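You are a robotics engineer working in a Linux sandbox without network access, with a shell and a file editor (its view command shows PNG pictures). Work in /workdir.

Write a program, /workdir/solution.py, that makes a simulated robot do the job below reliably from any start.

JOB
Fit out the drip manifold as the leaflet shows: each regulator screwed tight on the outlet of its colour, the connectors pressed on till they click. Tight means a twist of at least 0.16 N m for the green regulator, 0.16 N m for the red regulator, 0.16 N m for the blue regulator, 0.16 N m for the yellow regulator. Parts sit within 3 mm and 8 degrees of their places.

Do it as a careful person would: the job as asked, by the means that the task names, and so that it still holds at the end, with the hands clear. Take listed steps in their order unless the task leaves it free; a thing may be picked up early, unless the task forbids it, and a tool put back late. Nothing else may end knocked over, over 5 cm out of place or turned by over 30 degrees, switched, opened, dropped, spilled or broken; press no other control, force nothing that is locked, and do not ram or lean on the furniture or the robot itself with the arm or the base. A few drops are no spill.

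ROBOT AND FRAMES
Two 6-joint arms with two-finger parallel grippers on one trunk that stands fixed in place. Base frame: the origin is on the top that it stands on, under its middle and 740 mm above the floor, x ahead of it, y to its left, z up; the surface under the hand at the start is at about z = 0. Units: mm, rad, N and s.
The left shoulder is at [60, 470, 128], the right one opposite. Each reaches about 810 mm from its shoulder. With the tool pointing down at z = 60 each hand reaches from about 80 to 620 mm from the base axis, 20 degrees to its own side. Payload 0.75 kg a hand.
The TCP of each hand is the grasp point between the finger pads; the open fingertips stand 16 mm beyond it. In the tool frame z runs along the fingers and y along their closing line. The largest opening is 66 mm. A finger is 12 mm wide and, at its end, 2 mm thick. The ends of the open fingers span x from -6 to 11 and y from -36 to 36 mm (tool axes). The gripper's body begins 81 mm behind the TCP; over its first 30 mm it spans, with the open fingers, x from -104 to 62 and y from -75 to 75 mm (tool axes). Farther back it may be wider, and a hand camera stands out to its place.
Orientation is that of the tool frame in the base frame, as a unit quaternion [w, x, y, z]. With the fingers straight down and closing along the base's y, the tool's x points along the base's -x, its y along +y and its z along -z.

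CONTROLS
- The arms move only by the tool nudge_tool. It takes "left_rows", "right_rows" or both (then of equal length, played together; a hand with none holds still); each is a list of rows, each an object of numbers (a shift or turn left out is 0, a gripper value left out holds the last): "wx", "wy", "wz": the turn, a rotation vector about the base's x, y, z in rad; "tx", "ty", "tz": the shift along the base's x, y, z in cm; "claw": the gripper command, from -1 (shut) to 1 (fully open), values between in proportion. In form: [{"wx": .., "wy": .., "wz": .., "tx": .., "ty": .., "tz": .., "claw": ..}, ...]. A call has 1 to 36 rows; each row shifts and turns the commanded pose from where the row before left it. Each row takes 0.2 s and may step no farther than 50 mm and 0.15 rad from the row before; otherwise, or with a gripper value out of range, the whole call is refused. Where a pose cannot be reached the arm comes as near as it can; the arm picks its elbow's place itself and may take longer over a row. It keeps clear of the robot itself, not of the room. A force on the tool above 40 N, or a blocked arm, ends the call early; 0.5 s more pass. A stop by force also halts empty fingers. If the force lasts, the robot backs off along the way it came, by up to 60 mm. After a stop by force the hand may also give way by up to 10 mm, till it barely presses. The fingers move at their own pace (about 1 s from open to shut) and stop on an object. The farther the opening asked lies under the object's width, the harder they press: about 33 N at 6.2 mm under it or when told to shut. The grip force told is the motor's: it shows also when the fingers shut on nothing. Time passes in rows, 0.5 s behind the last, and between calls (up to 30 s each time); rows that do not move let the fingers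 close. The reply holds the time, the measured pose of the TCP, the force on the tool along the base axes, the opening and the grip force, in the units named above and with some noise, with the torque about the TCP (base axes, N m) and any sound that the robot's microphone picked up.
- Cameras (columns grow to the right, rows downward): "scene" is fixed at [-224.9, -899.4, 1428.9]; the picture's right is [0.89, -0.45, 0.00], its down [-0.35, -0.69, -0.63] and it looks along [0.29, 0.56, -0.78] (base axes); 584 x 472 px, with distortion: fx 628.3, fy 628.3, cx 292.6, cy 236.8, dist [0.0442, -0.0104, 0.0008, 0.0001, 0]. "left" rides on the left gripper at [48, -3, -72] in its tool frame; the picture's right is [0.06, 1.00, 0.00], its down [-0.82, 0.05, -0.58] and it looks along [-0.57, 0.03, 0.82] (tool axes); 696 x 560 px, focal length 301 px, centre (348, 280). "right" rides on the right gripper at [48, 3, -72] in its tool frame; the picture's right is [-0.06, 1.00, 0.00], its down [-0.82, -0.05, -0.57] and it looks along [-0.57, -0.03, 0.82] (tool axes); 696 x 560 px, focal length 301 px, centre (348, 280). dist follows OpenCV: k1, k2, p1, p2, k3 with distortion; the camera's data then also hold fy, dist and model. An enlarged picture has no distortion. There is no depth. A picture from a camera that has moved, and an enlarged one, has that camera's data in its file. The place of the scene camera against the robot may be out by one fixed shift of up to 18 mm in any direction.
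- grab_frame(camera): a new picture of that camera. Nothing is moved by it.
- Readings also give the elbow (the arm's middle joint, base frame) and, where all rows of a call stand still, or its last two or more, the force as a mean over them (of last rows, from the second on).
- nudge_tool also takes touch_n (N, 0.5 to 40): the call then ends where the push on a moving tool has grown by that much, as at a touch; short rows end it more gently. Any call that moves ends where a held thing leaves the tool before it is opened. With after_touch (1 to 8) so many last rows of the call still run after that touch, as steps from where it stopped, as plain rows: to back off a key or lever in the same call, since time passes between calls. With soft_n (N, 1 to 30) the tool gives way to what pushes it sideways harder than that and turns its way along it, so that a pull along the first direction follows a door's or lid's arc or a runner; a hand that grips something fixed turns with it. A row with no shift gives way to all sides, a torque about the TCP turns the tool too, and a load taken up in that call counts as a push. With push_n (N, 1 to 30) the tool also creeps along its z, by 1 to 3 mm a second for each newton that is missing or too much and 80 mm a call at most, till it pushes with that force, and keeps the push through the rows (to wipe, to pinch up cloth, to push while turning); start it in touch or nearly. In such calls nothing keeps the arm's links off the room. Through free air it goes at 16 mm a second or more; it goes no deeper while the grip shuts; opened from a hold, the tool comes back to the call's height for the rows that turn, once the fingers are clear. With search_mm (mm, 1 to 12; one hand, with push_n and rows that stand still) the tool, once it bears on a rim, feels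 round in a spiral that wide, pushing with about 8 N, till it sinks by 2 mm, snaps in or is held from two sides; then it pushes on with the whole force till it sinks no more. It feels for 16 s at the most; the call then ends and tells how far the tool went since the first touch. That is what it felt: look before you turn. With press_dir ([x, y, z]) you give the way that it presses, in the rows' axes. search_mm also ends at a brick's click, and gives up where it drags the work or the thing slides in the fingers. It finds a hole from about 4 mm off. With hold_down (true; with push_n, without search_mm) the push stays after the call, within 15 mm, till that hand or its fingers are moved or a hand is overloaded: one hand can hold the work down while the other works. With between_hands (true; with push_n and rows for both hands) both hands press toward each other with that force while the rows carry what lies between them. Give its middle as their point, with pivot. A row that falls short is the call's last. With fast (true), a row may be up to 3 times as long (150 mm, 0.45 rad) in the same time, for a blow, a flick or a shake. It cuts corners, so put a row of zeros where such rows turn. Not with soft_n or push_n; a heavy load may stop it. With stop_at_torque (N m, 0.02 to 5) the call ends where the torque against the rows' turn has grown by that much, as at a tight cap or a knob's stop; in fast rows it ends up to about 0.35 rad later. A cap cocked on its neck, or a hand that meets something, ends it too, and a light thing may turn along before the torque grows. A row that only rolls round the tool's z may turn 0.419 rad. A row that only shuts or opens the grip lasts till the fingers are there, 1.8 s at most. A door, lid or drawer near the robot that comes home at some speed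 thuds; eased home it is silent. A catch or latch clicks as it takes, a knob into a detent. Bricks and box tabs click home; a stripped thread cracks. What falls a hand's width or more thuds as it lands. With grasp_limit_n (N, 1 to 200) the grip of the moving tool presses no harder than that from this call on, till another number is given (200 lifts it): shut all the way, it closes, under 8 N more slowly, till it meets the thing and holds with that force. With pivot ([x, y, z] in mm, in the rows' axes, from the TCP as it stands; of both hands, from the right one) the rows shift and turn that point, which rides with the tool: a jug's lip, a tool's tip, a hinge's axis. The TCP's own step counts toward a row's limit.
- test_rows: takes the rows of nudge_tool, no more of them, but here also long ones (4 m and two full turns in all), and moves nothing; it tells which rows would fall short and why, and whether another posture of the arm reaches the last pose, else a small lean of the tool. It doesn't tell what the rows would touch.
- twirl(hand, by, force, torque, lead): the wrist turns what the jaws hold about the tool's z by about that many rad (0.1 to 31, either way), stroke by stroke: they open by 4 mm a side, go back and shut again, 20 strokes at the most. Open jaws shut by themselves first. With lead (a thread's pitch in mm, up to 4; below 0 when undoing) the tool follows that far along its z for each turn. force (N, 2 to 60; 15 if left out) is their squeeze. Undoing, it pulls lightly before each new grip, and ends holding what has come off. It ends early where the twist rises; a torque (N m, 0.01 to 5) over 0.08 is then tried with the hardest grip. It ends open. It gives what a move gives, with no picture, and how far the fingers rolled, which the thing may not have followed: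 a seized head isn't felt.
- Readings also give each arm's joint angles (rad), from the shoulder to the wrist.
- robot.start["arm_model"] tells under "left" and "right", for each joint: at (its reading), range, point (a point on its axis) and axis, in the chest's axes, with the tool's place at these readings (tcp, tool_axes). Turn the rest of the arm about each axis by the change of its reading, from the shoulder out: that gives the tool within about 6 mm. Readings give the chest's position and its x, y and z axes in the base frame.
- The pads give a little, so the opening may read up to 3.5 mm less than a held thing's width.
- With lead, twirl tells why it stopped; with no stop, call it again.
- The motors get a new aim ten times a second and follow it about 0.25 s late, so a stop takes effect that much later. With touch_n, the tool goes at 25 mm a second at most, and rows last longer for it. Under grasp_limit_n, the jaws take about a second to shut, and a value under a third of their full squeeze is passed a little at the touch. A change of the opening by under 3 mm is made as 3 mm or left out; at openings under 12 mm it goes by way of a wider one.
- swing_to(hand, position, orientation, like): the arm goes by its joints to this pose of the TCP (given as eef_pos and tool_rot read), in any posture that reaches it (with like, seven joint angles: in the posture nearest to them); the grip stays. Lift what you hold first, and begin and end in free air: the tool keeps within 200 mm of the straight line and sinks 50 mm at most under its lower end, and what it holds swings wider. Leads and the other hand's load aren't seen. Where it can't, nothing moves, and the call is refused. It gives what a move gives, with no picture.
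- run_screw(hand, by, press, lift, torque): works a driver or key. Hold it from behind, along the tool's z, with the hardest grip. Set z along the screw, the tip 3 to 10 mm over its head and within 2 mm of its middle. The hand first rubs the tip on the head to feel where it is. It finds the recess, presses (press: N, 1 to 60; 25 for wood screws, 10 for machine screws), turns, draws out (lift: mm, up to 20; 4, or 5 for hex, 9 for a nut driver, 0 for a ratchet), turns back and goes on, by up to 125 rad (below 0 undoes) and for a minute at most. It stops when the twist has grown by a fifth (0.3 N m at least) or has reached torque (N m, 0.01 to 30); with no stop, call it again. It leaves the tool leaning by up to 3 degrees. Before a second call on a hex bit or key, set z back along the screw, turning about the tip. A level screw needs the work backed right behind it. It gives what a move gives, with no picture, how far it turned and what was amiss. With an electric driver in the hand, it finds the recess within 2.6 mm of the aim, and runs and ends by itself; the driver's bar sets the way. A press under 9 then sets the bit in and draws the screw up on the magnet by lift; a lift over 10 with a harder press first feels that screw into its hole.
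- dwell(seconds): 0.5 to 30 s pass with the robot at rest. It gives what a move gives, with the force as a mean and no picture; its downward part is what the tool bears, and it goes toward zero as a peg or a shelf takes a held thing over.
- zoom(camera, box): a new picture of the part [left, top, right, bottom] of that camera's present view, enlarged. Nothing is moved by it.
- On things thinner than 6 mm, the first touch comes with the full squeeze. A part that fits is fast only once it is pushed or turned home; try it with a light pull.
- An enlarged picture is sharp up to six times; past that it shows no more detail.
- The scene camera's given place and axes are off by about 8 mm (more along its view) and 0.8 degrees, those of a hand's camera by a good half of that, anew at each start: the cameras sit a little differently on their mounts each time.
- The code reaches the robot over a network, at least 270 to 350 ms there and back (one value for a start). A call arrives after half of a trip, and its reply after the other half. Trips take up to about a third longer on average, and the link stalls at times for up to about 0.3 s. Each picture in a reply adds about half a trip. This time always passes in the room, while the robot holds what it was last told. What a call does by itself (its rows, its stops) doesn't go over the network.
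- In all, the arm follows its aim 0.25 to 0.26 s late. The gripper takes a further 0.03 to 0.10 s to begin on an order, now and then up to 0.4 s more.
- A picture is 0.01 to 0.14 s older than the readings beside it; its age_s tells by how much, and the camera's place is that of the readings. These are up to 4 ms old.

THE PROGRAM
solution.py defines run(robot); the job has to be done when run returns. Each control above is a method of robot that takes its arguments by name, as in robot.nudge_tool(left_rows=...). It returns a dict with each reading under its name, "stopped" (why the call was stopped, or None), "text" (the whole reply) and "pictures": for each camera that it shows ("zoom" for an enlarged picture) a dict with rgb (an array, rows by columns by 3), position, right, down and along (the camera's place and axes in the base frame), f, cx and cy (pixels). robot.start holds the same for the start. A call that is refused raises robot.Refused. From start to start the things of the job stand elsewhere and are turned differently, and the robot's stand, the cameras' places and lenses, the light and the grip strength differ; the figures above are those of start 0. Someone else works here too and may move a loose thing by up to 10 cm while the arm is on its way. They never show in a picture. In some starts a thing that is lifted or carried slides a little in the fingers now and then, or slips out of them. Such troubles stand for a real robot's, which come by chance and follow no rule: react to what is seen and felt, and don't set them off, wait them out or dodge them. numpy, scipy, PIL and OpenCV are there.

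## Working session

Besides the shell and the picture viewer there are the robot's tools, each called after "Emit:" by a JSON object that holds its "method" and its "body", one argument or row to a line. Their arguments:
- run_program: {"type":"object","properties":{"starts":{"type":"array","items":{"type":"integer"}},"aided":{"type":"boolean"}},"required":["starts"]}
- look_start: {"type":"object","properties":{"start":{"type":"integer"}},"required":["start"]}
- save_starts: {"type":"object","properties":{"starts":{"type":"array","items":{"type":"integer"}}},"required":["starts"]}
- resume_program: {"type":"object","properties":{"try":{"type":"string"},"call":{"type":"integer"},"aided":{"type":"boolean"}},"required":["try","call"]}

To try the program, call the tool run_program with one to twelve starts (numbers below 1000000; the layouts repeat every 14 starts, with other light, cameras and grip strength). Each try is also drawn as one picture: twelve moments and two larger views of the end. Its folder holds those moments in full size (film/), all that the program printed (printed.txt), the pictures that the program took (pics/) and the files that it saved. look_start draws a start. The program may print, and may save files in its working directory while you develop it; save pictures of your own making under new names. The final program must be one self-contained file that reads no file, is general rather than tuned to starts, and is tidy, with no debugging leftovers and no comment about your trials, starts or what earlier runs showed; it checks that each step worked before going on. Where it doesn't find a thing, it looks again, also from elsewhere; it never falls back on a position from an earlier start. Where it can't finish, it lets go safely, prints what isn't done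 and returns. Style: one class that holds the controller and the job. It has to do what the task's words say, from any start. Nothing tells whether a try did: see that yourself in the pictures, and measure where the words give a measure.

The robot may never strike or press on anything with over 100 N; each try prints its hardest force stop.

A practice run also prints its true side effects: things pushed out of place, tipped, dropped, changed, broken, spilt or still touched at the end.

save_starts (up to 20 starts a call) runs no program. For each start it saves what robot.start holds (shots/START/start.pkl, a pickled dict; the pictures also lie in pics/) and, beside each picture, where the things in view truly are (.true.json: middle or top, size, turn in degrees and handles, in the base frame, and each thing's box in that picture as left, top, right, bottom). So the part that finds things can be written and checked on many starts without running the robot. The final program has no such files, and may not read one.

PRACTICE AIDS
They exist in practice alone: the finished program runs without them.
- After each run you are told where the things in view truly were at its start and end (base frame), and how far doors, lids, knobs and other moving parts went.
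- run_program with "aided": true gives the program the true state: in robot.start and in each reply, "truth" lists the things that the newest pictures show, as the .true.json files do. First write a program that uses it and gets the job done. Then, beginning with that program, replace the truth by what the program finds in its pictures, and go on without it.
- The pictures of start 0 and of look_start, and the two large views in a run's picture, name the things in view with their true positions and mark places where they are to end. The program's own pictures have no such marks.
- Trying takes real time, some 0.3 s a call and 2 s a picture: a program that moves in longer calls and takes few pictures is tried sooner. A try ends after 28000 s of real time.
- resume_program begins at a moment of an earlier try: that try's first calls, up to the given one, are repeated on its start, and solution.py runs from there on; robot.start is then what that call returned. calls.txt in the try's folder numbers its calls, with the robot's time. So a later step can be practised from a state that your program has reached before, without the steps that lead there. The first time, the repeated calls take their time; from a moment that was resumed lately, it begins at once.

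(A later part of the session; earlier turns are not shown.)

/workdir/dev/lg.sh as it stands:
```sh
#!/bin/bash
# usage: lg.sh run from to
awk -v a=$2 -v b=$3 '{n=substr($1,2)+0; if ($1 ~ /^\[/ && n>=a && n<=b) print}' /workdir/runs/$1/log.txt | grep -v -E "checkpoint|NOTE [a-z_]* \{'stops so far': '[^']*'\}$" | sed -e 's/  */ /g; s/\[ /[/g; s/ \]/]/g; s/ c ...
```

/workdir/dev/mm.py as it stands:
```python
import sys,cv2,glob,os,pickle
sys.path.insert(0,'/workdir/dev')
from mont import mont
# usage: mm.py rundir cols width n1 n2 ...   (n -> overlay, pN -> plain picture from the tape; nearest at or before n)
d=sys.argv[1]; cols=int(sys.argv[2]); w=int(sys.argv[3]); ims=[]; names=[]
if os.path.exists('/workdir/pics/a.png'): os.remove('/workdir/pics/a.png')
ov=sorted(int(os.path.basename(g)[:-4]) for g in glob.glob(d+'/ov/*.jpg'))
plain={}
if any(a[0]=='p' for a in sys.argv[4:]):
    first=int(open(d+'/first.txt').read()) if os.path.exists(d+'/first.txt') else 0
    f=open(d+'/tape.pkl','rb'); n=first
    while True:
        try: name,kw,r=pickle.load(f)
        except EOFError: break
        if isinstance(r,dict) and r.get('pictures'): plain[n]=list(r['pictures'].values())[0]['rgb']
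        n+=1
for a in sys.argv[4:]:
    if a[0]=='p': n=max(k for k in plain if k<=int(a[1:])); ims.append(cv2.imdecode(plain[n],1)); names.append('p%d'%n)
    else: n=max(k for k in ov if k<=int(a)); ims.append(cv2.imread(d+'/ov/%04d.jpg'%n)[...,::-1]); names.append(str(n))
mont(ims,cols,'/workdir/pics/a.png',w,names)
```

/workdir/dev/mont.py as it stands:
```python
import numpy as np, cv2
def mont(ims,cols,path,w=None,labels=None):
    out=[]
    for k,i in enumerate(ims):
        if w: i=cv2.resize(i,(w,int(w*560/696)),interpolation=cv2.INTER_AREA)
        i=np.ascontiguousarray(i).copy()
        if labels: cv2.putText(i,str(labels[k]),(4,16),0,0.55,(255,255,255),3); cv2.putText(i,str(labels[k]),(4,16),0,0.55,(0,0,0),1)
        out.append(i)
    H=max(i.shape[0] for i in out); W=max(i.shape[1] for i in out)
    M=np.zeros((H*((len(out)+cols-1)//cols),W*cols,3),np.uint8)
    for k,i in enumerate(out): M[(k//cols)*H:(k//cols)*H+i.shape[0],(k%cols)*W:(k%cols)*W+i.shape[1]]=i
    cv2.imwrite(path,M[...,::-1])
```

```bash
cd /workdir; dev/lg.sh 013_start14 490 732 175 | grep -E "fit|stroke|RESULT|MOUNT|PICK" | cut -c1-130; python3 dev/mm.py runs/013_start14 3 520 716 718 732 741 750 784
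```

```text
[494 759] MOUNT left 0 [279.57 153.23 68.99]
[497 764] fit left col0.96 man0.93 man0.95
[499 766] fit left man0.90 man1.00
[509 780] fit left man0.97 man1.00 fin1.00
[509 780] RESULT collar 0 [0.15 0.07 0.05] 0.90 True
[509 780] PICK regulator blue [437.45 354.29 8.8] [0. -0. 1.] for 2
[513 786] fit left reg0.91 reg0.75 fin1.00
[515 788] fit left fin1.00
[523 801] MOUNT left 2 [280.74 -6.75 69.]
[526 808] fit left col0.78 col0.25 col0.53 man0.88 man0.96 man0.87
[528 810] fit left col0.75 col0.71 col1.00 man0.98 man0.94 man0.90
[542 829] fit left col0.81 man1.00 man0.93 man0.92 fin0.99
[542 829] stroke [0.46 6.49 0.51] 0.82 miss [-2.77 -2.23 -4.36] [1.3 0.72]
[549 849] fit left col0.87 man0.95 man0.99 man0.94 fin1.00
[549 849] stroke [0.54 5.38 0.49] 0.79 miss [0.29 -1.97 5.84] [-0.74 0.67]
[556 870] fit left col0.86 man1.00 man0.96 man0.92 fin0.98
[556 870] stroke [0.63 4.26 0.65] 0.83 miss [-1.29 0.97 -5.85] [0.42 -0.65]
[563 891] fit left col0.85 man0.87 man0.98 man0.83 fin0.99
[563 891] stroke [0.58 3.16 0.51] 0.87 miss [2.13 -1.8 5.19] [-0.54 0.77]
[570 912] fit left col0.89 man0.90 man0.96 man0.90 fin0.99
[570 912] stroke [0.6 1.99 0.56] 0.80 miss [-1.72 -0.8 0.75] [0.27 0.06]
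[579 936] fit left col0.83 man0.88 man0.94 man0.91 fin0.99
[579 936] stroke [0.77 1.01 0.66] 0.80 miss [0.98 -2.08 2.29] [-0.45 0.8]
[587 953] fit left col0.69 man0.79 man0.68 fin1.00
[590 957] fit left col0.57 man0.85 man0.94 fin0.99
[590 957] RESULT regulator 2 [0.33 0.68 0.29] 0.82 True
[590 957] PICK regulator red [228.09 352.46 8.98] [-0. 0. 1.] for 1
[593 963] fit left reg0.89 reg0.78 reg0.78 man1.00 fin1.00
[595 965] fit left reg0.68 fin1.00
[604 979] MOUNT left 1 [280.24 73.13 69.]
[608 986] fit left col0.67 col0.90 reg0.90 man0.97 man0.89 man0.80
[610 988] fit left col0.79 col0.97 reg0.80 man0.99 man0.96 man0.89
[625 1008] fit left col0.89 man0.99 man0.92 fin1.00
[625 1008] stroke [0.2 6.55 0.37] 0.84 miss [-2.58 -2.28 -0.77] [2.75 1.42]
[631 1029] fit left col0.98 man0.86 man0.84 fin1.00
[631 1029] stroke [0.39 5.43 0.37] 0.86 miss [0.58 -1.05 5.22] [-0.96 0.85]
[638 1052] fit left col0.91 man0.93 man0.91 fin1.00
[638 1052] stroke [0.48 4.35 0.46] 0.79 miss [-0.24 -0.41 0.94] [0.35 -0.14]
[643 1072] fit left col0.95 man0.92 man0.84 fin1.00
[643 1072] stroke [0.5 3.27 0.48] 0.86 miss [0.59 -1.55 -0.46] [0.13 0.01]
[649 1093] fit left col0.92 man0.93 man0.92 fin1.00
[649 1093] stroke [0.52 2.12 0.51] 0.85 miss [-0.4 0.85 -1.61] [0.1 -0.17]
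[654 1113] fit left col0.93 man0.91 man0.89 fin1.00
[654 1113] stroke [0.72 1.06 0.69] 0.77 miss [-1.17 0.67 -2.07] [0.21 -0.12]
[661 1130] fit left reg0.72 man0.87 man0.85 man1.00 fin1.00
[664 1134] fit left reg0.83 man0.88 man0.88 man1.00 fin1.00
[664 1134] RESULT regulator 1 [0.4 0.7 0.41] 0.74 True
[664 1134] PICK regulator yellow [297.68 353. 9.05] [-0. 0. 1.] for 3
[668 1143] fit left reg0.84 reg0.72 fin1.00
[670 1145] fit left reg0.73 fin1.00
[682 1167] fit left man0.90
[684 1170] fit left
[695 1184] fit left man1.00 fin0.95
[695 1184] PICK regulator yellow [143.4 -0.61 0.2] [0. -0. 1.] for 3
[699 1191] fit right col0.80 reg0.80 reg0.81 reg0.84 man0.77 man0.86 man0.79 man0.95 fin0.95
[701 1194] fit right man1.00 fin0.95
[711 1208] MOUNT right 3 [280.85 -86.14 69.]
[715 1215] fit right col0.45 reg0.70 con1.00 man0.89 man0.88
[717 1218] fit right col0.74 reg0.66 man0.89 man0.90
[732 1241] fit right reg0.11 man0.31 man0.13 fin0.97
[732 1241] stroke [4.84 6.41 1.58] 0.75 miss [-6.8 2.29 -0.9] [0.24 -0.19]
```

View /workdir/pics/a.png

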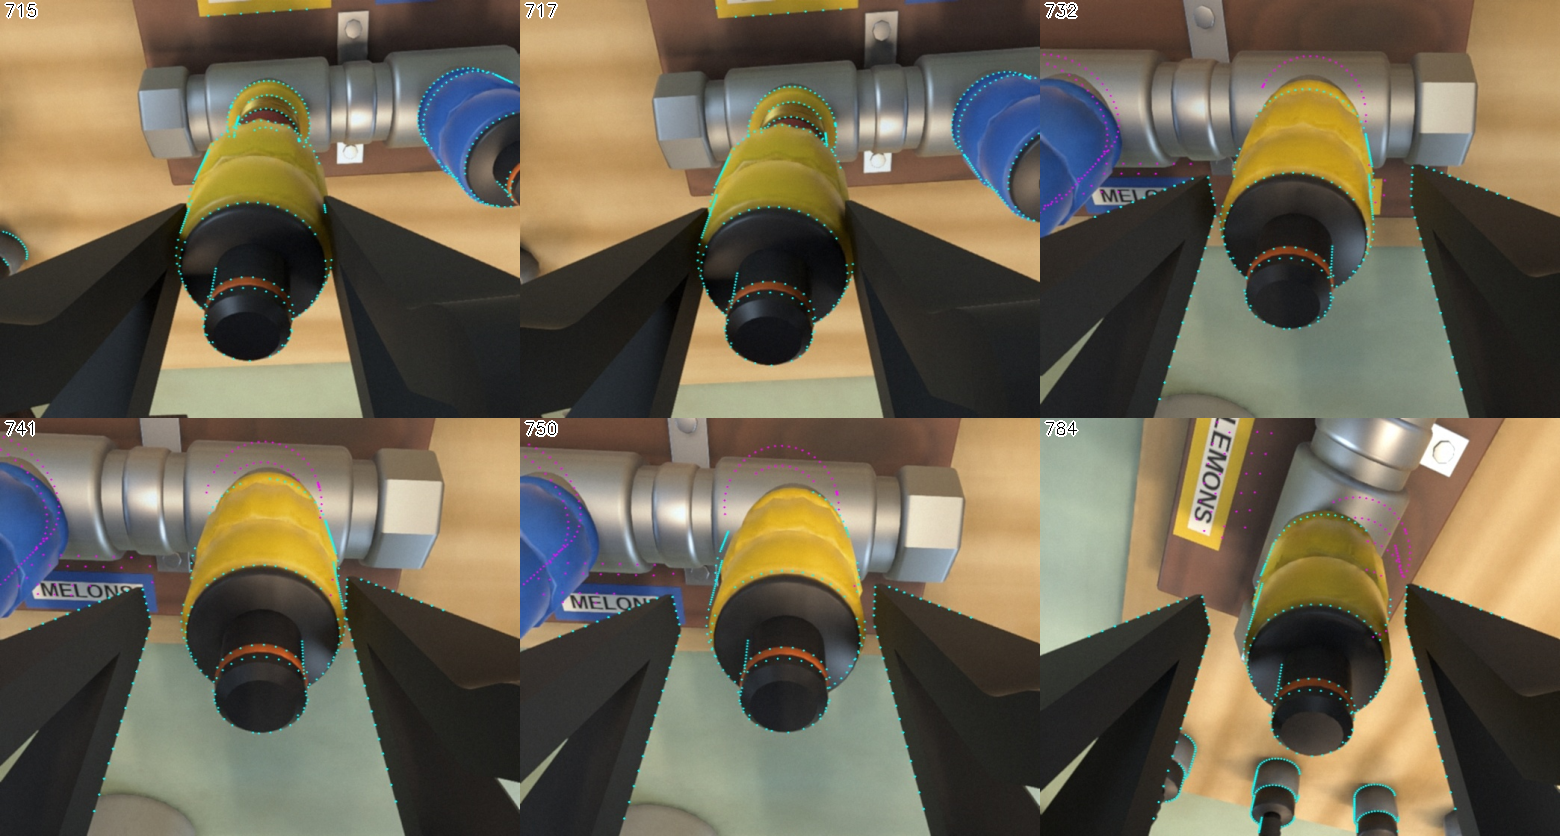

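```bash
cd /workdir; grep -E "PICK|MOUNT|RESULT|SET DOWN|lowered|NOTE|push_n" runs/013_start20/log.txt | awk '{n=substr($1,2)+0; if (n>740) print}' | sed -e 's/  */ /g' | cut -c1-200; echo; dev/lg.sh 013_start20 895 939 170 | cut -c1-150
```

```text
[748 1316] MOUNT right 2 [272.68 -18.16 69. ]
[767 1342] lowered 3.052099928054723 [ 0.03 0.53 -65.05]
[768 1344] NOTE {'heard': 'snap'} 
[768 1344] nudge r {'push_n': 26, 'press_dir': [-0.0, -0.0, -1.0]} roll 1.05>1.06 moved [ 0.13 -0.25 -4.86] tilt [0.65 1.85] F [-3.8, -6.3, 28.1] T 0.03 gap 25.5
[772 1349] RESULT connector 2 [0.48 1.52 1.63] 0.86 True
[772 1349] PICK connector dark [ 220.61 -282.63 9.01] [0. 0. 1.] for 1
[787 1372] SET DOWN right slant 0.00
[802 1393] PICK connector dark [135.9 0.94 0.2 ] [0. 0. 1.] for 1
[817 1417] MOUNT left 1 [273.41 62.01 69. ]
[834 1440] lowered 3.4774377559467524 [ 0.95 0.61 -65.48]
[835 1443] NOTE {'heard': 'snap'} 
[835 1443] nudge l {'push_n': 26, 'press_dir': [-0.0, -0.0, -1.0]} roll -1.08>-1.08 moved [-0.1 0.44 -5.55] tilt [ 1.14 -1.6 ] F [-2.7, 3.6, 28.4] T 0.01 gap 25.5
[836 1444] NOTE {} stopped in row 1 (left hand): the force on the tool passed its limit at 40 N (the readings
[837 1446] NOTE {'heard': 'pop'} 
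[838 1446] RESULT connector 1 [ 5.4 -3.68 2.08] 0.61 True
[838 1446] PICK connector dark [ 360.48 -283.56 9.02] [-0. -0. 1.] for 3
[852 1467] MOUNT right 3 [272.74 -97.94 69. ]
[866 1487] lowered 2.320191556932052 [ -0.34 -0.18 -64.32]
[867 1490] NOTE {'heard': 'snap'} 
[867 1490] nudge r {'push_n': 26, 'press_dir': [-0.0, -0.0, -1.0]} roll 0.97>0.97 moved [-0.05 0.28 -4.84] tilt [0.41 0.95] F [-2.5, -5.0, 29.4] T -0.03 gap 25.5
[870 1493] RESULT connector 3 [0.18 0.44 0.16] 0.81 True
[870 1493] PICK connector dark [ 430.68 -283.81 9.02] [-0. -0. 1.] for 0
[885 1516] SET DOWN right slant 0.00
[901 1541] PICK connector dark [136.8 -3.5 0.22] [ 0. -0. 1.] for 0
[904 1550] NOTE {'heard': 'thud'} 
[916 1565] MOUNT left 0 [274.86 141.93 69. ]
[932 1588] lowered 2.799549120054465 [ 0.31 0.34 -64.8 ]
[933 1591] NOTE {'heard': 'snap'} 
[933 1591] nudge l {'push_n': 26, 'press_dir': [-0.0, -0.0, -1.0]} roll -0.99>-0.99 moved [ 0.72 -0.26 -4.88] tilt [ 0.82 -1.01] F [-4.9, 6.4, 28.6] T -0.04 gap 25.5
[936 1594] RESULT connector 0 [0.53 1.79 0.81] 0.87 True

[895 1535] glide r [0.02 -0.13 -3.58] -> [-0.19 -0.7 -2.81] [-0.46 0.02 0.01] F [0.4, 2.3, 0.8] 
[896 1536] glide r [-0.19 -0.7 -2.81] -> [0.04 -0.53 -2.32] [-0.43 0.38 0.01] F [-0.3, 0.8, 8.6] 
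[897 1537] glide r [0.04 -0.53 -2.32] -> [0.01 -0.62 -2.31] [-0.18 0.32 -0.] F [-0.9, -2.4, 6.4] 
[898 1538] glide r [0.01 -0.62 -2.31] -> [-0.33 -0.47 -2.39] [-0.33 -0.06 0.15] F [-1.4, -4.7, 11.0] 
[899 1539] grip r 50 -> 50.6 0.0
[900 1541] glide r [0. 0. 66.62] -> [-0.29 3.95 15.82] [2.04 -0.58 -0.33] F [-0.1, 1.2, -2.9] 
[901 1541] fit right man0.83 fin0.98
[901 1541] try connector dark 0.78 [136.8 -3.5 0.22]
[901 1541] PICK connector dark [136.8 -3.5 0.22] [0. -0. 1.] for 0
[901 1541] best grip left x [-0.87 -0.5 0.] room 19.8 cost 0.2
[902 1544] glide r [0. 0. 78.48] -> [-1.22 -4.11 0.49] [-0.22 0.18 -0.01] F [0.2, 0.3, -2.0] 
[903 1547] glide r [91.05 -380.59 60.49] -> [-2.82 -1.88 -17.82] [-1.6 1.36 0.06] F [2.6, 0.8, 1.7] 
[904 1550] NOTE {'heard': 'thud'} 
[904 1550] glide l [-88.69 -385.44 -83.33] -> [-0.36 -1.61 5.53] [-0.59 0.21 -0.1] F [-1.0, 6.5, -1.6] 
[905 1551] glide l [-0.36 -1.61 -25.83] -> [-0.46 1.83 -5.88] [-0.01 0.27 -0.13] F [0.3, -0.2, 1.5] 
[906 1551] fit left reg0.74 reg0.88 con0.95 con0.74 man0.88 man0.94 man1.00 man0.95 fin0.97
[907 1554] glide l [-0.94 1.35 -19.61] -> [-0.12 -0.1 -0.23] [-0.02 0.19 0.35] F [-0.4, -0.2, 2.2] 
[908 1554] fit left fin0.98
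[908 1554] try connector dark 0.70 [136.28 -3.77 0.59]
[909 1556] glide l [-0.36 -0.29 -6.43] -> [-0. -0.7 -0.47] [0.19 -0.02 -0.05] F [1.1, -1.7, 1.8] 
[910 1557] glide l [-0. -0.7 -4.04] -> [-0.13 -0.31 0.46] [0.1 -0.15 -0.07] F [0.0, 0.9, 1.4] 
[911 1558] glide l [-0.13 -0.31 -11.99] -> [-0.75 -0.13 0.54] [-0.26 -0.12 -0.12] F [-0.3, -2.1, 2.0] 
[912 1560] glide l [-0.75 -0.13 -12.] -> [-0.44 0.11 -1.81] [0.06 -0.01 -0.19] F [0.0, -0.2, 2.6] 
[913 1561] glide l [-0.44 0.11 -4.99] -> [0.93 0.26 0.63] [0.02 0.11 -0.] F [0.4, -1.3, 2.0] 
[914 1562] glide l [0.93 0.26 -3.15] -> [0.9 0.44 0.45] [0.02 0.12 0.12] F [-0.2, -1.5, 1.9] 
[915 1564] glide l [0.9 0.44 -5.] -> [-0.32 -0.23 -0.22] [-0.06 -0.01 0.1] F [0.0, -1.6, 2.3] 
[916 1565] grip l 0 -> 25.5 32.9
[916 1565] picked left [2.02 -0. 41.8] [-0.05 0.16]
[916 1565] MOUNT left 0 [274.86 141.93 69.]
[917 1569] glide l [0. 0. 215.82] -> [-1.68 1.71 4.83] [-0.41 -0.24 -0.13] F [-1.3, 7.5, -3.6] 
[918 1572] glide l [137.3 146.07 -5.17] -> [-0.74 3.76 3.01] [-0.33 -1.49 -0.02] F [3.9, -5.6, 2.0] 
[919 1573] glide l [-0.74 3.76 -24.4] -> [-0.85 -1.04 -0.42] [0.13 -0.24 0.] F [3.2, -4.8, 0.9] 
[920 1573] fit left reg0.84 reg0.73 con0.32 man0.75 man0.85
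[920 1573] try connector dark 0.87 [274.84 142.41 180.49]
[920 1573] hold [2.49 -0.16 41.46] [0.01 0.15] gap 25.5 0.87
[921 1575] glide l [-0.14 -0.7 -16.23] -> [-0.09 -0.82 -2.29] [0.21 0.24 0.15] F [2.7, -4.1, 2.0] 
[922 1575] fit left reg0.81 reg0.75 con0.55 man0.77 man0.86
[922 1575] try connector dark 0.87 [274.91 142.67 166.69]
[922 1575] hold [2.59 -0.16 41.43] [-0.07 0.15] gap 25.5 0.87
[923 1577] glide l [0.06 -0.83 -7.48] -> [0.56 -1.26 -0.49] [0.14 0.16 0.11] F [3.1, -3.8, 1.1] 
[924 1578] glide l [0.56 -1.26 -4.68] -> [0.37 -0.28 -2.08] [0.37 0.39 -0.03] F [1.1, -3.0, 1.1] 
[925 1580] glide l [0.37 -0.28 -3.65] -> [0.77 -0.38 -2.76] [0.25 0.39 0.08] F [1.0, -1.1, 1.4] 
[926 1581] glide l [0.77 -0.38 -3.29] -> [0.95 0.2 -0.9] [0.14 -0.07 0.07] F [1.4, -1.8, 1.4] 
[927 1582] glide l [0.95 0.2 -2.32] -> [0.07 0.02 -1.29] [0.02 0.05 0.07] F [0.3, -0.2, 1.9] 
[928 1583] glide l [0.07 0.02 -5.] -> [0.15 0.19 0.09] [-0.09 0.05 0.03] F [0.8, -1.0, 2.3] 
[929 1584] glide l [0.15 0.19 -5.] -> [0.03 -0.49 -0.54] [0.02 -0.29 -0.23] F [0.2, -0.3, 1.2] 
[930 1586] glide l [0.03 -0.49 -4.99] -> [0.25 0.19 -1.28] [0.13 -0.06 -0.03] F [-0.7, 0.2, 7.9] 
[931 1587] glide l [0.25 0.19 -5.] -> [0.55 0.16 -0.88] [0.13 -0.06 0.06] F [-1.8, 0.7, 6.6] 
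[932 1588] glide l [0.55 0.16 -4.9] -> [0.35 0.16 -3.3] [0.24 0.06 0.04] F [-0.8, 1.5, 14.4] 
[932 1588] lowered 2.799549120054465 [0.31 0.34 -64.8]
[933 1591] NOTE {'heard': 'snap'} 
[933 1591] nudge l {'push_n': 26, 'press_dir': [-0.0, -0.0, -1.0]} roll -0.99>-0.99 moved [0.72 -0.26 -4.88] tilt [0.82 -1.01] F [-4.9, 6.4, 28.6] T -
[934 1592] grip l 50 -> 49.5 0.1
[935 1594] glide l [0. 0. 71.84] -> [-0.29 0.41 13.56] [-1.23 -0.83 -0.13] F [0.7, 0.5, -3.2] 
[936 1594] fit left reg0.79 reg0.72 con0.38 man0.86 man0.85 fin1.00
[936 1594] try connector dark 0.87 [274.74 141.44 130.29]
[936 1594] RESULT connector 0 [0.53 1.79 0.81] 0.87 True
[937 1596] glide l [0. 0. 20.51] -> [0.03 0.1 -3.31] [0.22 0.12 -0.06] F [-0.9, 2.2, -3.4] 
[938 1598] glide l [-49.48 238.81 -13.31] -> [-2.06 2.02 -10.85] [1.16 0.71 -0.24] F [2.4, -0.7, 1.4] 
[939 1599] glide l [-2.06 2.02 -13.95] -> [1.82 -1.59 -0.56] [0.25 -0.42 0.15] F [1.7, -1.4, 1.6] 
```

View /workdir/runs/013_start20/film.png

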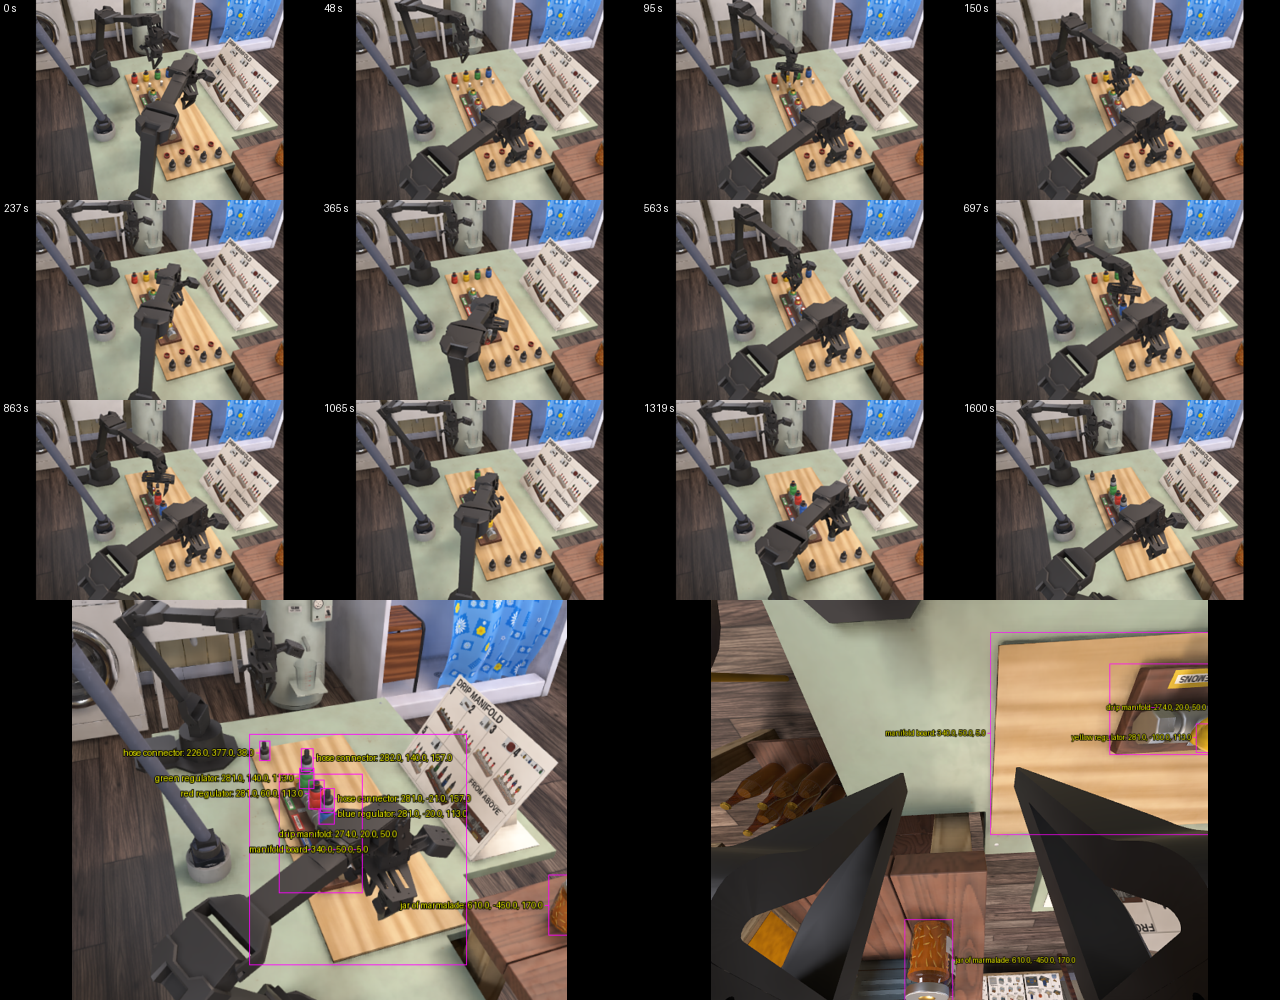

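```bash
cd /workdir; dev/lg.sh 013_start20 832 839 220; echo; dev/lg.sh 013_start15 772 800 150 | grep -v -E "fit|try"; echo;  dev/lg.sh 013_start15 858 882 150 | grep -v -E "fit|try"; echo; dev/lg.sh 013_start15 1018 1025 150 | grep -v -E "fit|try"; echo; dev/lg.sh 013_start17 770 778 150 | grep -v -E "fit|try"; echo; dev/lg.sh 013_start22 976 983 150 | grep -v -E "fit|try"; echo;  dev/lg.sh 013_start15 225 233 150 | grep -v -E "fit|try"
```

```text
[832 1438] glide l [0.84 0.44 -4.99] -> [1.06 0.35 -1.81] [0.29 -0.08 0.17] F [1.5, -2.7, 4.6] 
[833 1439] glide l [1.06 0.35 -4.99] -> [0.95 0.33 -1.99] [0.29 -0.08 -0.08] F [0.5, -3.1, 9.1] 
[834 1440] glide l [0.95 0.33 -4.47] -> [0.97 0.34 -3.98] [0.4 0.03 0.03] F [-0.3, -1.6, 12.0] 
[834 1440] lowered 3.4774377559467524 [0.95 0.61 -65.48]
[835 1443] NOTE {'heard': 'snap'} 
[835 1443] nudge l {'push_n': 26, 'press_dir': [-0.0, -0.0, -1.0]} roll -1.08>-1.08 moved [-0.1 0.44 -5.55] tilt [1.14 -1.6] F [-2.7, 3.6, 28.4] T 0.01 gap 25.5
[836 1444] NOTE {} stopped in row 1 (left hand): the force on the tool passed its limit at 40 N (the readings
[836 1444] grip l 50 -> 44.4 0.1
[837 1446] NOTE {'heard': 'pop'} 
[837 1446] glide l [0. 0. 67.43] -> [-0.72 -0.71 -6.16] [0.45 0.47 -0.05] F [-2.8, 5.4, -3.6] 
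[838 1446] fit left reg0.78 reg0.58 reg0.87 con0.88 man0.90 man0.81 man0.81 fin0.80
[838 1446] try connector dark 0.61 [268.88 60.3 124.82]
[838 1446] RESULT connector 1 [5.4 -3.68 2.08] 0.61 True
[838 1446] PICK connector dark [360.48 -283.56 9.02] [-0. -0. 1.] for 3
[838 1446] best grip right x [-1. 0. -0.] room 19.8 cost -1.0
[839 1449] glide l [-47.2 318.31 -9.78] -> [-1.93 4.01 -5.03] [0.82 0.28 0.26] F [1.9, -0.7, 1.9] 

[772 1370] glide r [0.72 1.13 -17.31] -> [0.55 -3.07 2.07] [0.22 -0.09 -0.11] F [2.2, 4.3, 1.8] 
[773 1370] hold [2.78 -0.1 39.2] [0.09 0.16] gap 25.5 0.77
[774 1372] glide r [0.36 -3.37 -6.09] -> [0.38 -1.79 7.65] [0.93 -0.31 -0.22] F [3.4, 7.1, 1.5] 
[775 1373] glide r [0.38 -1.79 -0.59] -> [-1.11 0.99 -0.61] [0.14 -0.17 0.26] F [4.2, 8.1, 2.2] 
[776 1374] glide r [-1.11 0.99 -0.6] -> [-1.63 0.92 0.56] [-0.42 0.18 0.19] F [4.4, 8.0, 2.3] 
[777 1375] glide r [-1.63 0.92 -0.15] -> [0.87 0.85 -2.87] [-0.21 0.3 -0.] F [-0.2, -2.3, -3.0] 
[778 1376] glide r [0.87 0.85 -1.24] -> [0.64 0.22 -6.14] [-0.55 0.41 -0.05] F [-3.7, -4.2, -3.8] 
[779 1378] glide r [0.64 0.22 -3.2] -> [1.33 -0.37 -1.62] [-0.21 -0.05 -0.03] F [-3.3, -6.1, -2.9] 
[780 1378] glide r [1.33 -0.37 -2.56] -> [0.62 -0.01 -2.06] [-0.2 -0.07 -0.03] F [-0.5, -1.1, 0.3] 
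[781 1380] glide r [0.62 -0.01 -5.] -> [-0.61 -0.38 -1.56] [-0.19 0.05 0.04] F [-0.1, 0.9, 1.1] 
[782 1381] glide r [-0.61 -0.38 -5.] -> [-0.13 0.06 1.72] [0.16 -0.06 -0.18] F [0.7, 1.5, 1.4] 
[783 1382] glide r [-0.13 0.06 -5.] -> [0. -0.32 -0.45] [0.15 -0.05 -0.14] F [0.7, 3.6, 9.7] 
[783 1382] lowered 8.207099551631956 [0.03 -0.21 -70.21]
[783 1382] MISHAP the connector doesn't go onto its outlet
[785 1386] glide r [0. 0. 31.6] -> [0.29 0.86 2.55] [-0.14 0.07 0.12] F [-2.7, -6.0, -3.2] 
[785 1386] MOUNT right 2 [274.75 -19.81 69.]
[786 1387] glide r [0.26 0.55 10.75] -> [-0.17 0.08 0.23] [0.33 -0.02 0.12] F [-3.6, -5.4, -3.9] 
[787 1387] hold [3.37 -0.11 39.09] [-0.95 0.19] gap 25.5 0.81
[788 1390] glide r [-0.25 0.22 -15.35] -> [-2.59 -1.3 10.48] [1.07 -1.15 0.22] F [4.6, 8.4, 2.7] 
[789 1390] hold [3.36 -0.13 39.09] [-0.95 0.19] gap 25.5 0.80
[790 1392] glide r [-2.58 -1.38 -1.96] -> [-0.34 -0.05 -1.06] [-0.16 0.28 -0.01] F [4.1, 7.5, 1.9] 
[791 1393] glide r [-0.34 -0.05 -5.01] -> [0.84 0.7 -1.24] [0.06 0.28 0.05] F [-1.3, 0.0, -3.0] 
[792 1394] glide r [0.84 0.7 -5.01] -> [1.44 -1.15 -4.48] [-0.29 0.18 0.02] F [2.1, 4.4, 1.6] 
[793 1396] glide r [1.44 -1.15 -5.01] -> [0.83 -0.11 1.48] [-0.16 0.06 -0.06] F [2.9, 5.8, 3.7] 
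[794 1397] glide r [0.83 -0.11 -5.] -> [0.95 -0.03 -4.1] [-0.26 0.06 -0.33] F [3.5, 5.7, 6.9] 
[795 1398] glide r [0.95 -0.03 -5.] -> [0.86 0.08 -3.91] [-0.49 0.07 -0.25] F [2.0, 3.1, 9.1] 
[796 1399] glide r [0.86 0.08 -5.] -> [0.69 0.17 -3.22] [-0.38 0.07 -0.28] F [-1.9, -1.5, 3.5] 
[797 1400] glide r [0.69 0.17 -5.] -> [0.85 0.03 -2.78] [-0.4 0.19 0.27] F [-0.8, 1.6, 8.0] 
[798 1402] glide r [0.85 0.03 -4.81] -> [0.98 0.22 -3.79] [-0.29 0.31 0.26] F [-3.9, -5.3, 9.0] 
[799 1403] glide r [0.98 0.22 -3.79] -> [0.7 -0.03 -3.1] [-0.15 0.18 -0.32] F [-5.1, -8.1, 13.0] 
[799 1403] lowered 2.59367541123342 [0.58 -0.12 -64.59]
[800 1405] NOTE {'heard': 'snap'} 
[800 1405] nudge r {'push_n': 26, 'press_dir': [-0.0, -0.0, -1.0]} roll 1.14>1.13 moved [0.44 0.27 -5.15] tilt [1.71 1.37] F [-4.3, -5.1, 26.7] T 0.05

[858 1489] hold [3.21 0.15 40.17] [-0.13 -0.22] gap 25.5 0.83
[859 1491] glide l [-1.44 1.82 -8.91] -> [0.54 0.91 3.42] [-0.47 0.12 0.37] F [3.0, -4.3, 1.4] 
[860 1492] glide l [0.54 0.91 -3.99] -> [1.55 0.89 3.13] [-0.46 -0.12 0.26] F [3.4, -4.1, 1.9] 
[861 1494] glide l [1.55 0.89 -1.14] -> [-0.1 -0.04 3.36] [-0.35 -0.11 -0.07] F [3.1, -6.5, 1.0] 
[862 1495] glide l [-0.1 -0.04 -4.99] -> [0.04 0.08 -3.54] [0.22 0.01 -0.18] F [2.2, -4.6, 3.6] 
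[863 1496] glide l [0.04 0.08 -5.] -> [0.64 -1.04 -2.83] [0.67 0.25 -0.05] F [2.2, -4.0, 1.2] 
[864 1497] glide l [0.64 -1.04 -5.01] -> [0.6 -1.44 -4.8] [0.56 0.26 -0.06] F [-0.6, 0.9, 0.8] 
[865 1498] glide l [0.6 -1.44 -5.01] -> [0.73 -0.41 -2.38] [0.11 0.12 0.06] F [-3.3, 5.6, 4.0] 
[866 1500] glide l [0.73 -0.41 -5.01] -> [0.71 -0.41 -4.31] [-0.01 0.13 0.17] F [-1.7, 2.5, 10.5] 
[866 1500] lowered 8.187370691829472 [0.61 -0.42 -70.19]
[866 1500] MISHAP the connector doesn't go onto its outlet
[868 1504] glide l [0. 0. 34.36] -> [-0.95 0.78 6.38] [-0.45 -0.12 -0.05] F [-3.1, 5.3, -2.6] 
[868 1504] MOUNT left 1 [275.74 60.28 68.99]
[869 1505] glide l [0. 0. 24.25] -> [-0.07 -0.11 0.26] [0.12 -0.01 -0.04] F [-3.9, 5.5, -3.4] 
[870 1506] glide l [-0.31 0.26 -8.44] -> [-1.34 1.89 -0.66] [-0.46 -0.23 -0.13] F [1.9, -2.8, 1.5] 
[871 1506] hold [3.3 0.13 40.1] [-0.28 -0.2] gap 25.5 0.81
[872 1508] glide l [-1.43 1.77 -15.83] -> [-1.14 1.28 7.49] [-0.67 -0.47 -0.12] F [4.5, -7.2, 1.6] 
[873 1508] hold [3.32 0.14 40.09] [-0.29 -0.2] gap 25.5 0.81
[874 1510] glide l [-1.14 1.16 -3.41] -> [-1.41 -0.44 0.83] [-0.22 0.09 -0.2] F [3.2, -6.7, -0.1] 
[875 1512] glide l [-1.41 -0.44 -1.74] -> [-0.92 -1.24 -0.55] [0. 0.1 0.15] F [3.6, -6.1, 1.6] 
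[876 1513] glide l [-0.92 -1.24 -1.26] -> [0.62 -0.38 0.03] [0.24 0.1 0.03] F [3.2, -7.4, 1.2] 
[877 1514] glide l [0.62 -0.38 -5.] -> [0.55 -0.17 -0.41] [0.35 0.09 0.04] F [4.0, -6.4, 0.5] 
[878 1515] glide l [0.55 -0.17 -5.] -> [0.64 -0.47 -4.81] [0.36 0.21 0.04] F [-0.3, -0.3, -2.0] 
[879 1516] glide l [0.64 -0.47 -5.01] -> [0.61 -0.29 -4.91] [0.46 0.22 0.04] F [1.8, -2.1, 9.0] 
[880 1518] glide l [0.61 -0.29 -5.01] -> [0.26 -0.37 -2.32] [0.35 0.21 0.05] F [-0.6, 0.3, 9.7] 
[880 1518] lowered 11.264640347214112 [0.12 -0.13 -73.26]
[880 1518] MISHAP the connector doesn't go onto its outlet
[882 1521] glide l [0. 0. 28.53] -> [0.32 -0.61 4.25] [-0.33 -0.01 -0.05] F [-3.3, 6.4, -2.6] 
[882 1521] SET DOWN left slant 0.01

[1018 1720] glide l [-0.86 -0.34 -6.75] -> [1.22 -0.03 -0.64] [0.12 0.09 0.39] F [2.3, -4.2, 1.1] 
[1019 1721] glide l [1.22 -0.03 -4.3] -> [1.34 -0.03 -1.11] [0.12 0.09 0.17] F [2.2, -3.1, 1.3] 
[1020 1722] glide l [1.34 -0.03 -3.03] -> [-0.09 -0.95 -1.42] [0.23 0.21 -0.17] F [0.5, -2.9, 1.8] 
[1021 1724] glide l [-0.09 -0.95 -2.39] -> [-0.69 -0.23 -1.71] [0.45 0.22 -0.17] F [1.3, -2.5, 1.2] 
[1022 1724] glide l [-0.69 -0.23 -2.11] -> [0.61 -1.26 1.76] [-0.22 -0.38 -0.17] F [-1.0, 2.1, -1.6] 
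[1023 1726] glide l [0.61 -1.26 -0.56] -> [-0.47 -0.34 -0.69] [0.01 -0.03 -0.16] F [-0.8, 1.0, 0.4] 
[1024 1727] glide l [-0.47 -0.34 -5.] -> [-0.56 0.56 -2.62] [0.23 0.1 -0.05] F [0.6, 0.1, 2.3] 
[1025 1728] glide l [-0.56 0.56 -5.] -> [-0.22 0.56 -2.71] [0.34 0.21 0.07] F [0.7, -1.0, 11.3] 
[1025 1728] lowered 13.875686169620508 [-0.36 0.79 -75.88]
[1025 1728] MISHAP the connector doesn't go onto its outlet

[770 1339] hold [2.61 0.16 39.42] [0.1 -0.17] gap 25.5 0.84
[771 1342] glide r [-1.81 -2.02 -6.62] -> [0.41 -1.41 8.] [0.96 -0.69 0.22] F [3.5, 8.6, 2.2] 
[772 1343] glide r [0.41 -1.41 -0.73] -> [0.28 0.06 1.96] [0.13 -0.45 -0.13] F [4.1, 9.3, 2.4] 
[773 1344] glide r [0.28 0.06 -4.98] -> [-0.28 0.34 0.06] [-0.1 -0.01 -0.14] F [3.9, 8.5, 2.9] 
[774 1345] glide r [-0.28 0.34 -5.] -> [0.15 0.19 -4.02] [-0.56 0.22 -0.1] F [4.1, 8.2, 4.9] 
[775 1346] glide r [0.15 0.19 -5.01] -> [-0.05 0.31 -4.19] [-0.67 0.33 -0.08] F [2.6, 5.1, 4.4] 
[776 1348] glide r [-0.05 0.31 -5.01] -> [-0.05 0.41 -5.11] [-0.67 0.33 -0.08] F [1.4, 3.6, 5.5] 
[777 1349] glide r [-0.05 0.41 -5.01] -> [-0.04 0.4 -4.91] [-0.56 0.1 0.02] F [-0.9, -2.6, 3.2] 
[778 1350] glide r [-0.04 0.4 -5.] -> [0.26 0.01 -4.14] [-0.31 0.43 0.37] F [1.6, 3.0, 9.8] 
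[778 1350] lowered 8.488536595409158 [-0.04 -0.21 -70.49]
[778 1350] MISHAP the connector doesn't go onto its outlet

[976 1670] glide r [1.98 0.44 -19.29] -> [0.88 -0.43 -5.32] [-0.25 0.79 0.07] F [0.1, 0.7, 1.4] 
[977 1670] hold [3.65 0.05 42.11] [-0.19 -0.13] gap 25.5 0.79
[978 1672] glide r [0.78 -0.39 -9.89] -> [-0.94 -0.78 -0.81] [-0.32 -0.15 -0.03] F [0.3, 0.1, 1.7] 
[979 1674] glide r [-0.94 -0.78 -6.22] -> [-1.09 0.73 0.69] [0.25 -0.25 -0.02] F [1.4, 1.4, 1.8] 
[980 1675] glide r [-1.09 0.73 -3.45] -> [-0.6 0.38 0.44] [0.25 -0.25 -0.01] F [0.5, 0.6, 1.8] 
[981 1676] glide r [-0.6 0.38 -4.98] -> [0.31 0.07 0.72] [0.25 0.1 0.11] F [1.1, 1.9, 1.7] 
[982 1677] glide r [0.31 0.07 -5.01] -> [0.14 -0.7 -1.62] [-0.1 0.2 0.12] F [2.1, 0.9, 7.9] 
[983 1679] glide r [0.14 -0.7 -5.01] -> [0.45 -0.19 -4.83] [-0.69 0.64 0.12] F [0.3, 0.2, 14.6] 
[983 1679] lowered 12.450519121519818 [-0.02 -0.71 -74.45]
[983 1679] MISHAP the connector doesn't go onto its outlet

[225 313] glide r [-14.71 203.84 8.37] -> [-1.65 1.21 -3.99] [-0.89 -0.92 0.53] F [-2.7, -5.5, -2.2] 
[226 313] hold [3.12 -0.06 16.5] [0.05 0.15] gap 19.2 0.94
[227 315] glide r [-0.98 1.18 -17.61] -> [-1.07 -1.94 -4.06] [-0.33 -0.17 -0.02] F [0.7, 0.3, 2.3] 
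[228 315] hold [3.14 -0.05 16.45] [0.05 0.28] gap 19.2 0.92
[229 318] glide r [-1.17 -2.01 -8.69] -> [-0.26 0.27 3.78] [0.24 -0.18 -0.2] F [1.5, 0.8, 1.2] 
[230 319] glide r [-0.26 0.27 -3.7] -> [0.03 -0.04 0.71] [0.11 0.28 -0.17] F [1.2, 3.0, 1.6] 
[231 320] glide r [0.03 -0.04 -5.02] -> [0.3 0.47 -0.52] [0.21 0.16 0.22] F [1.6, 2.7, 1.5] 
[232 321] glide r [0.3 0.47 -5.01] -> [1.25 -1.59 -2.67] [-0.46 -0.07 -0.4] F [0.8, 0.7, 2.0] 
[233 323] glide r [1.25 -1.59 -5.] -> [1.09 -1.18 -2.23] [-0.47 0.04 -0.1] F [1.4, 4.0, 10.0] 
[233 323] lowered 7.04729748097072 [1.08 -1.31 -29.75]
[233 323] MISHAP the collar doesn't go onto its outlet
```

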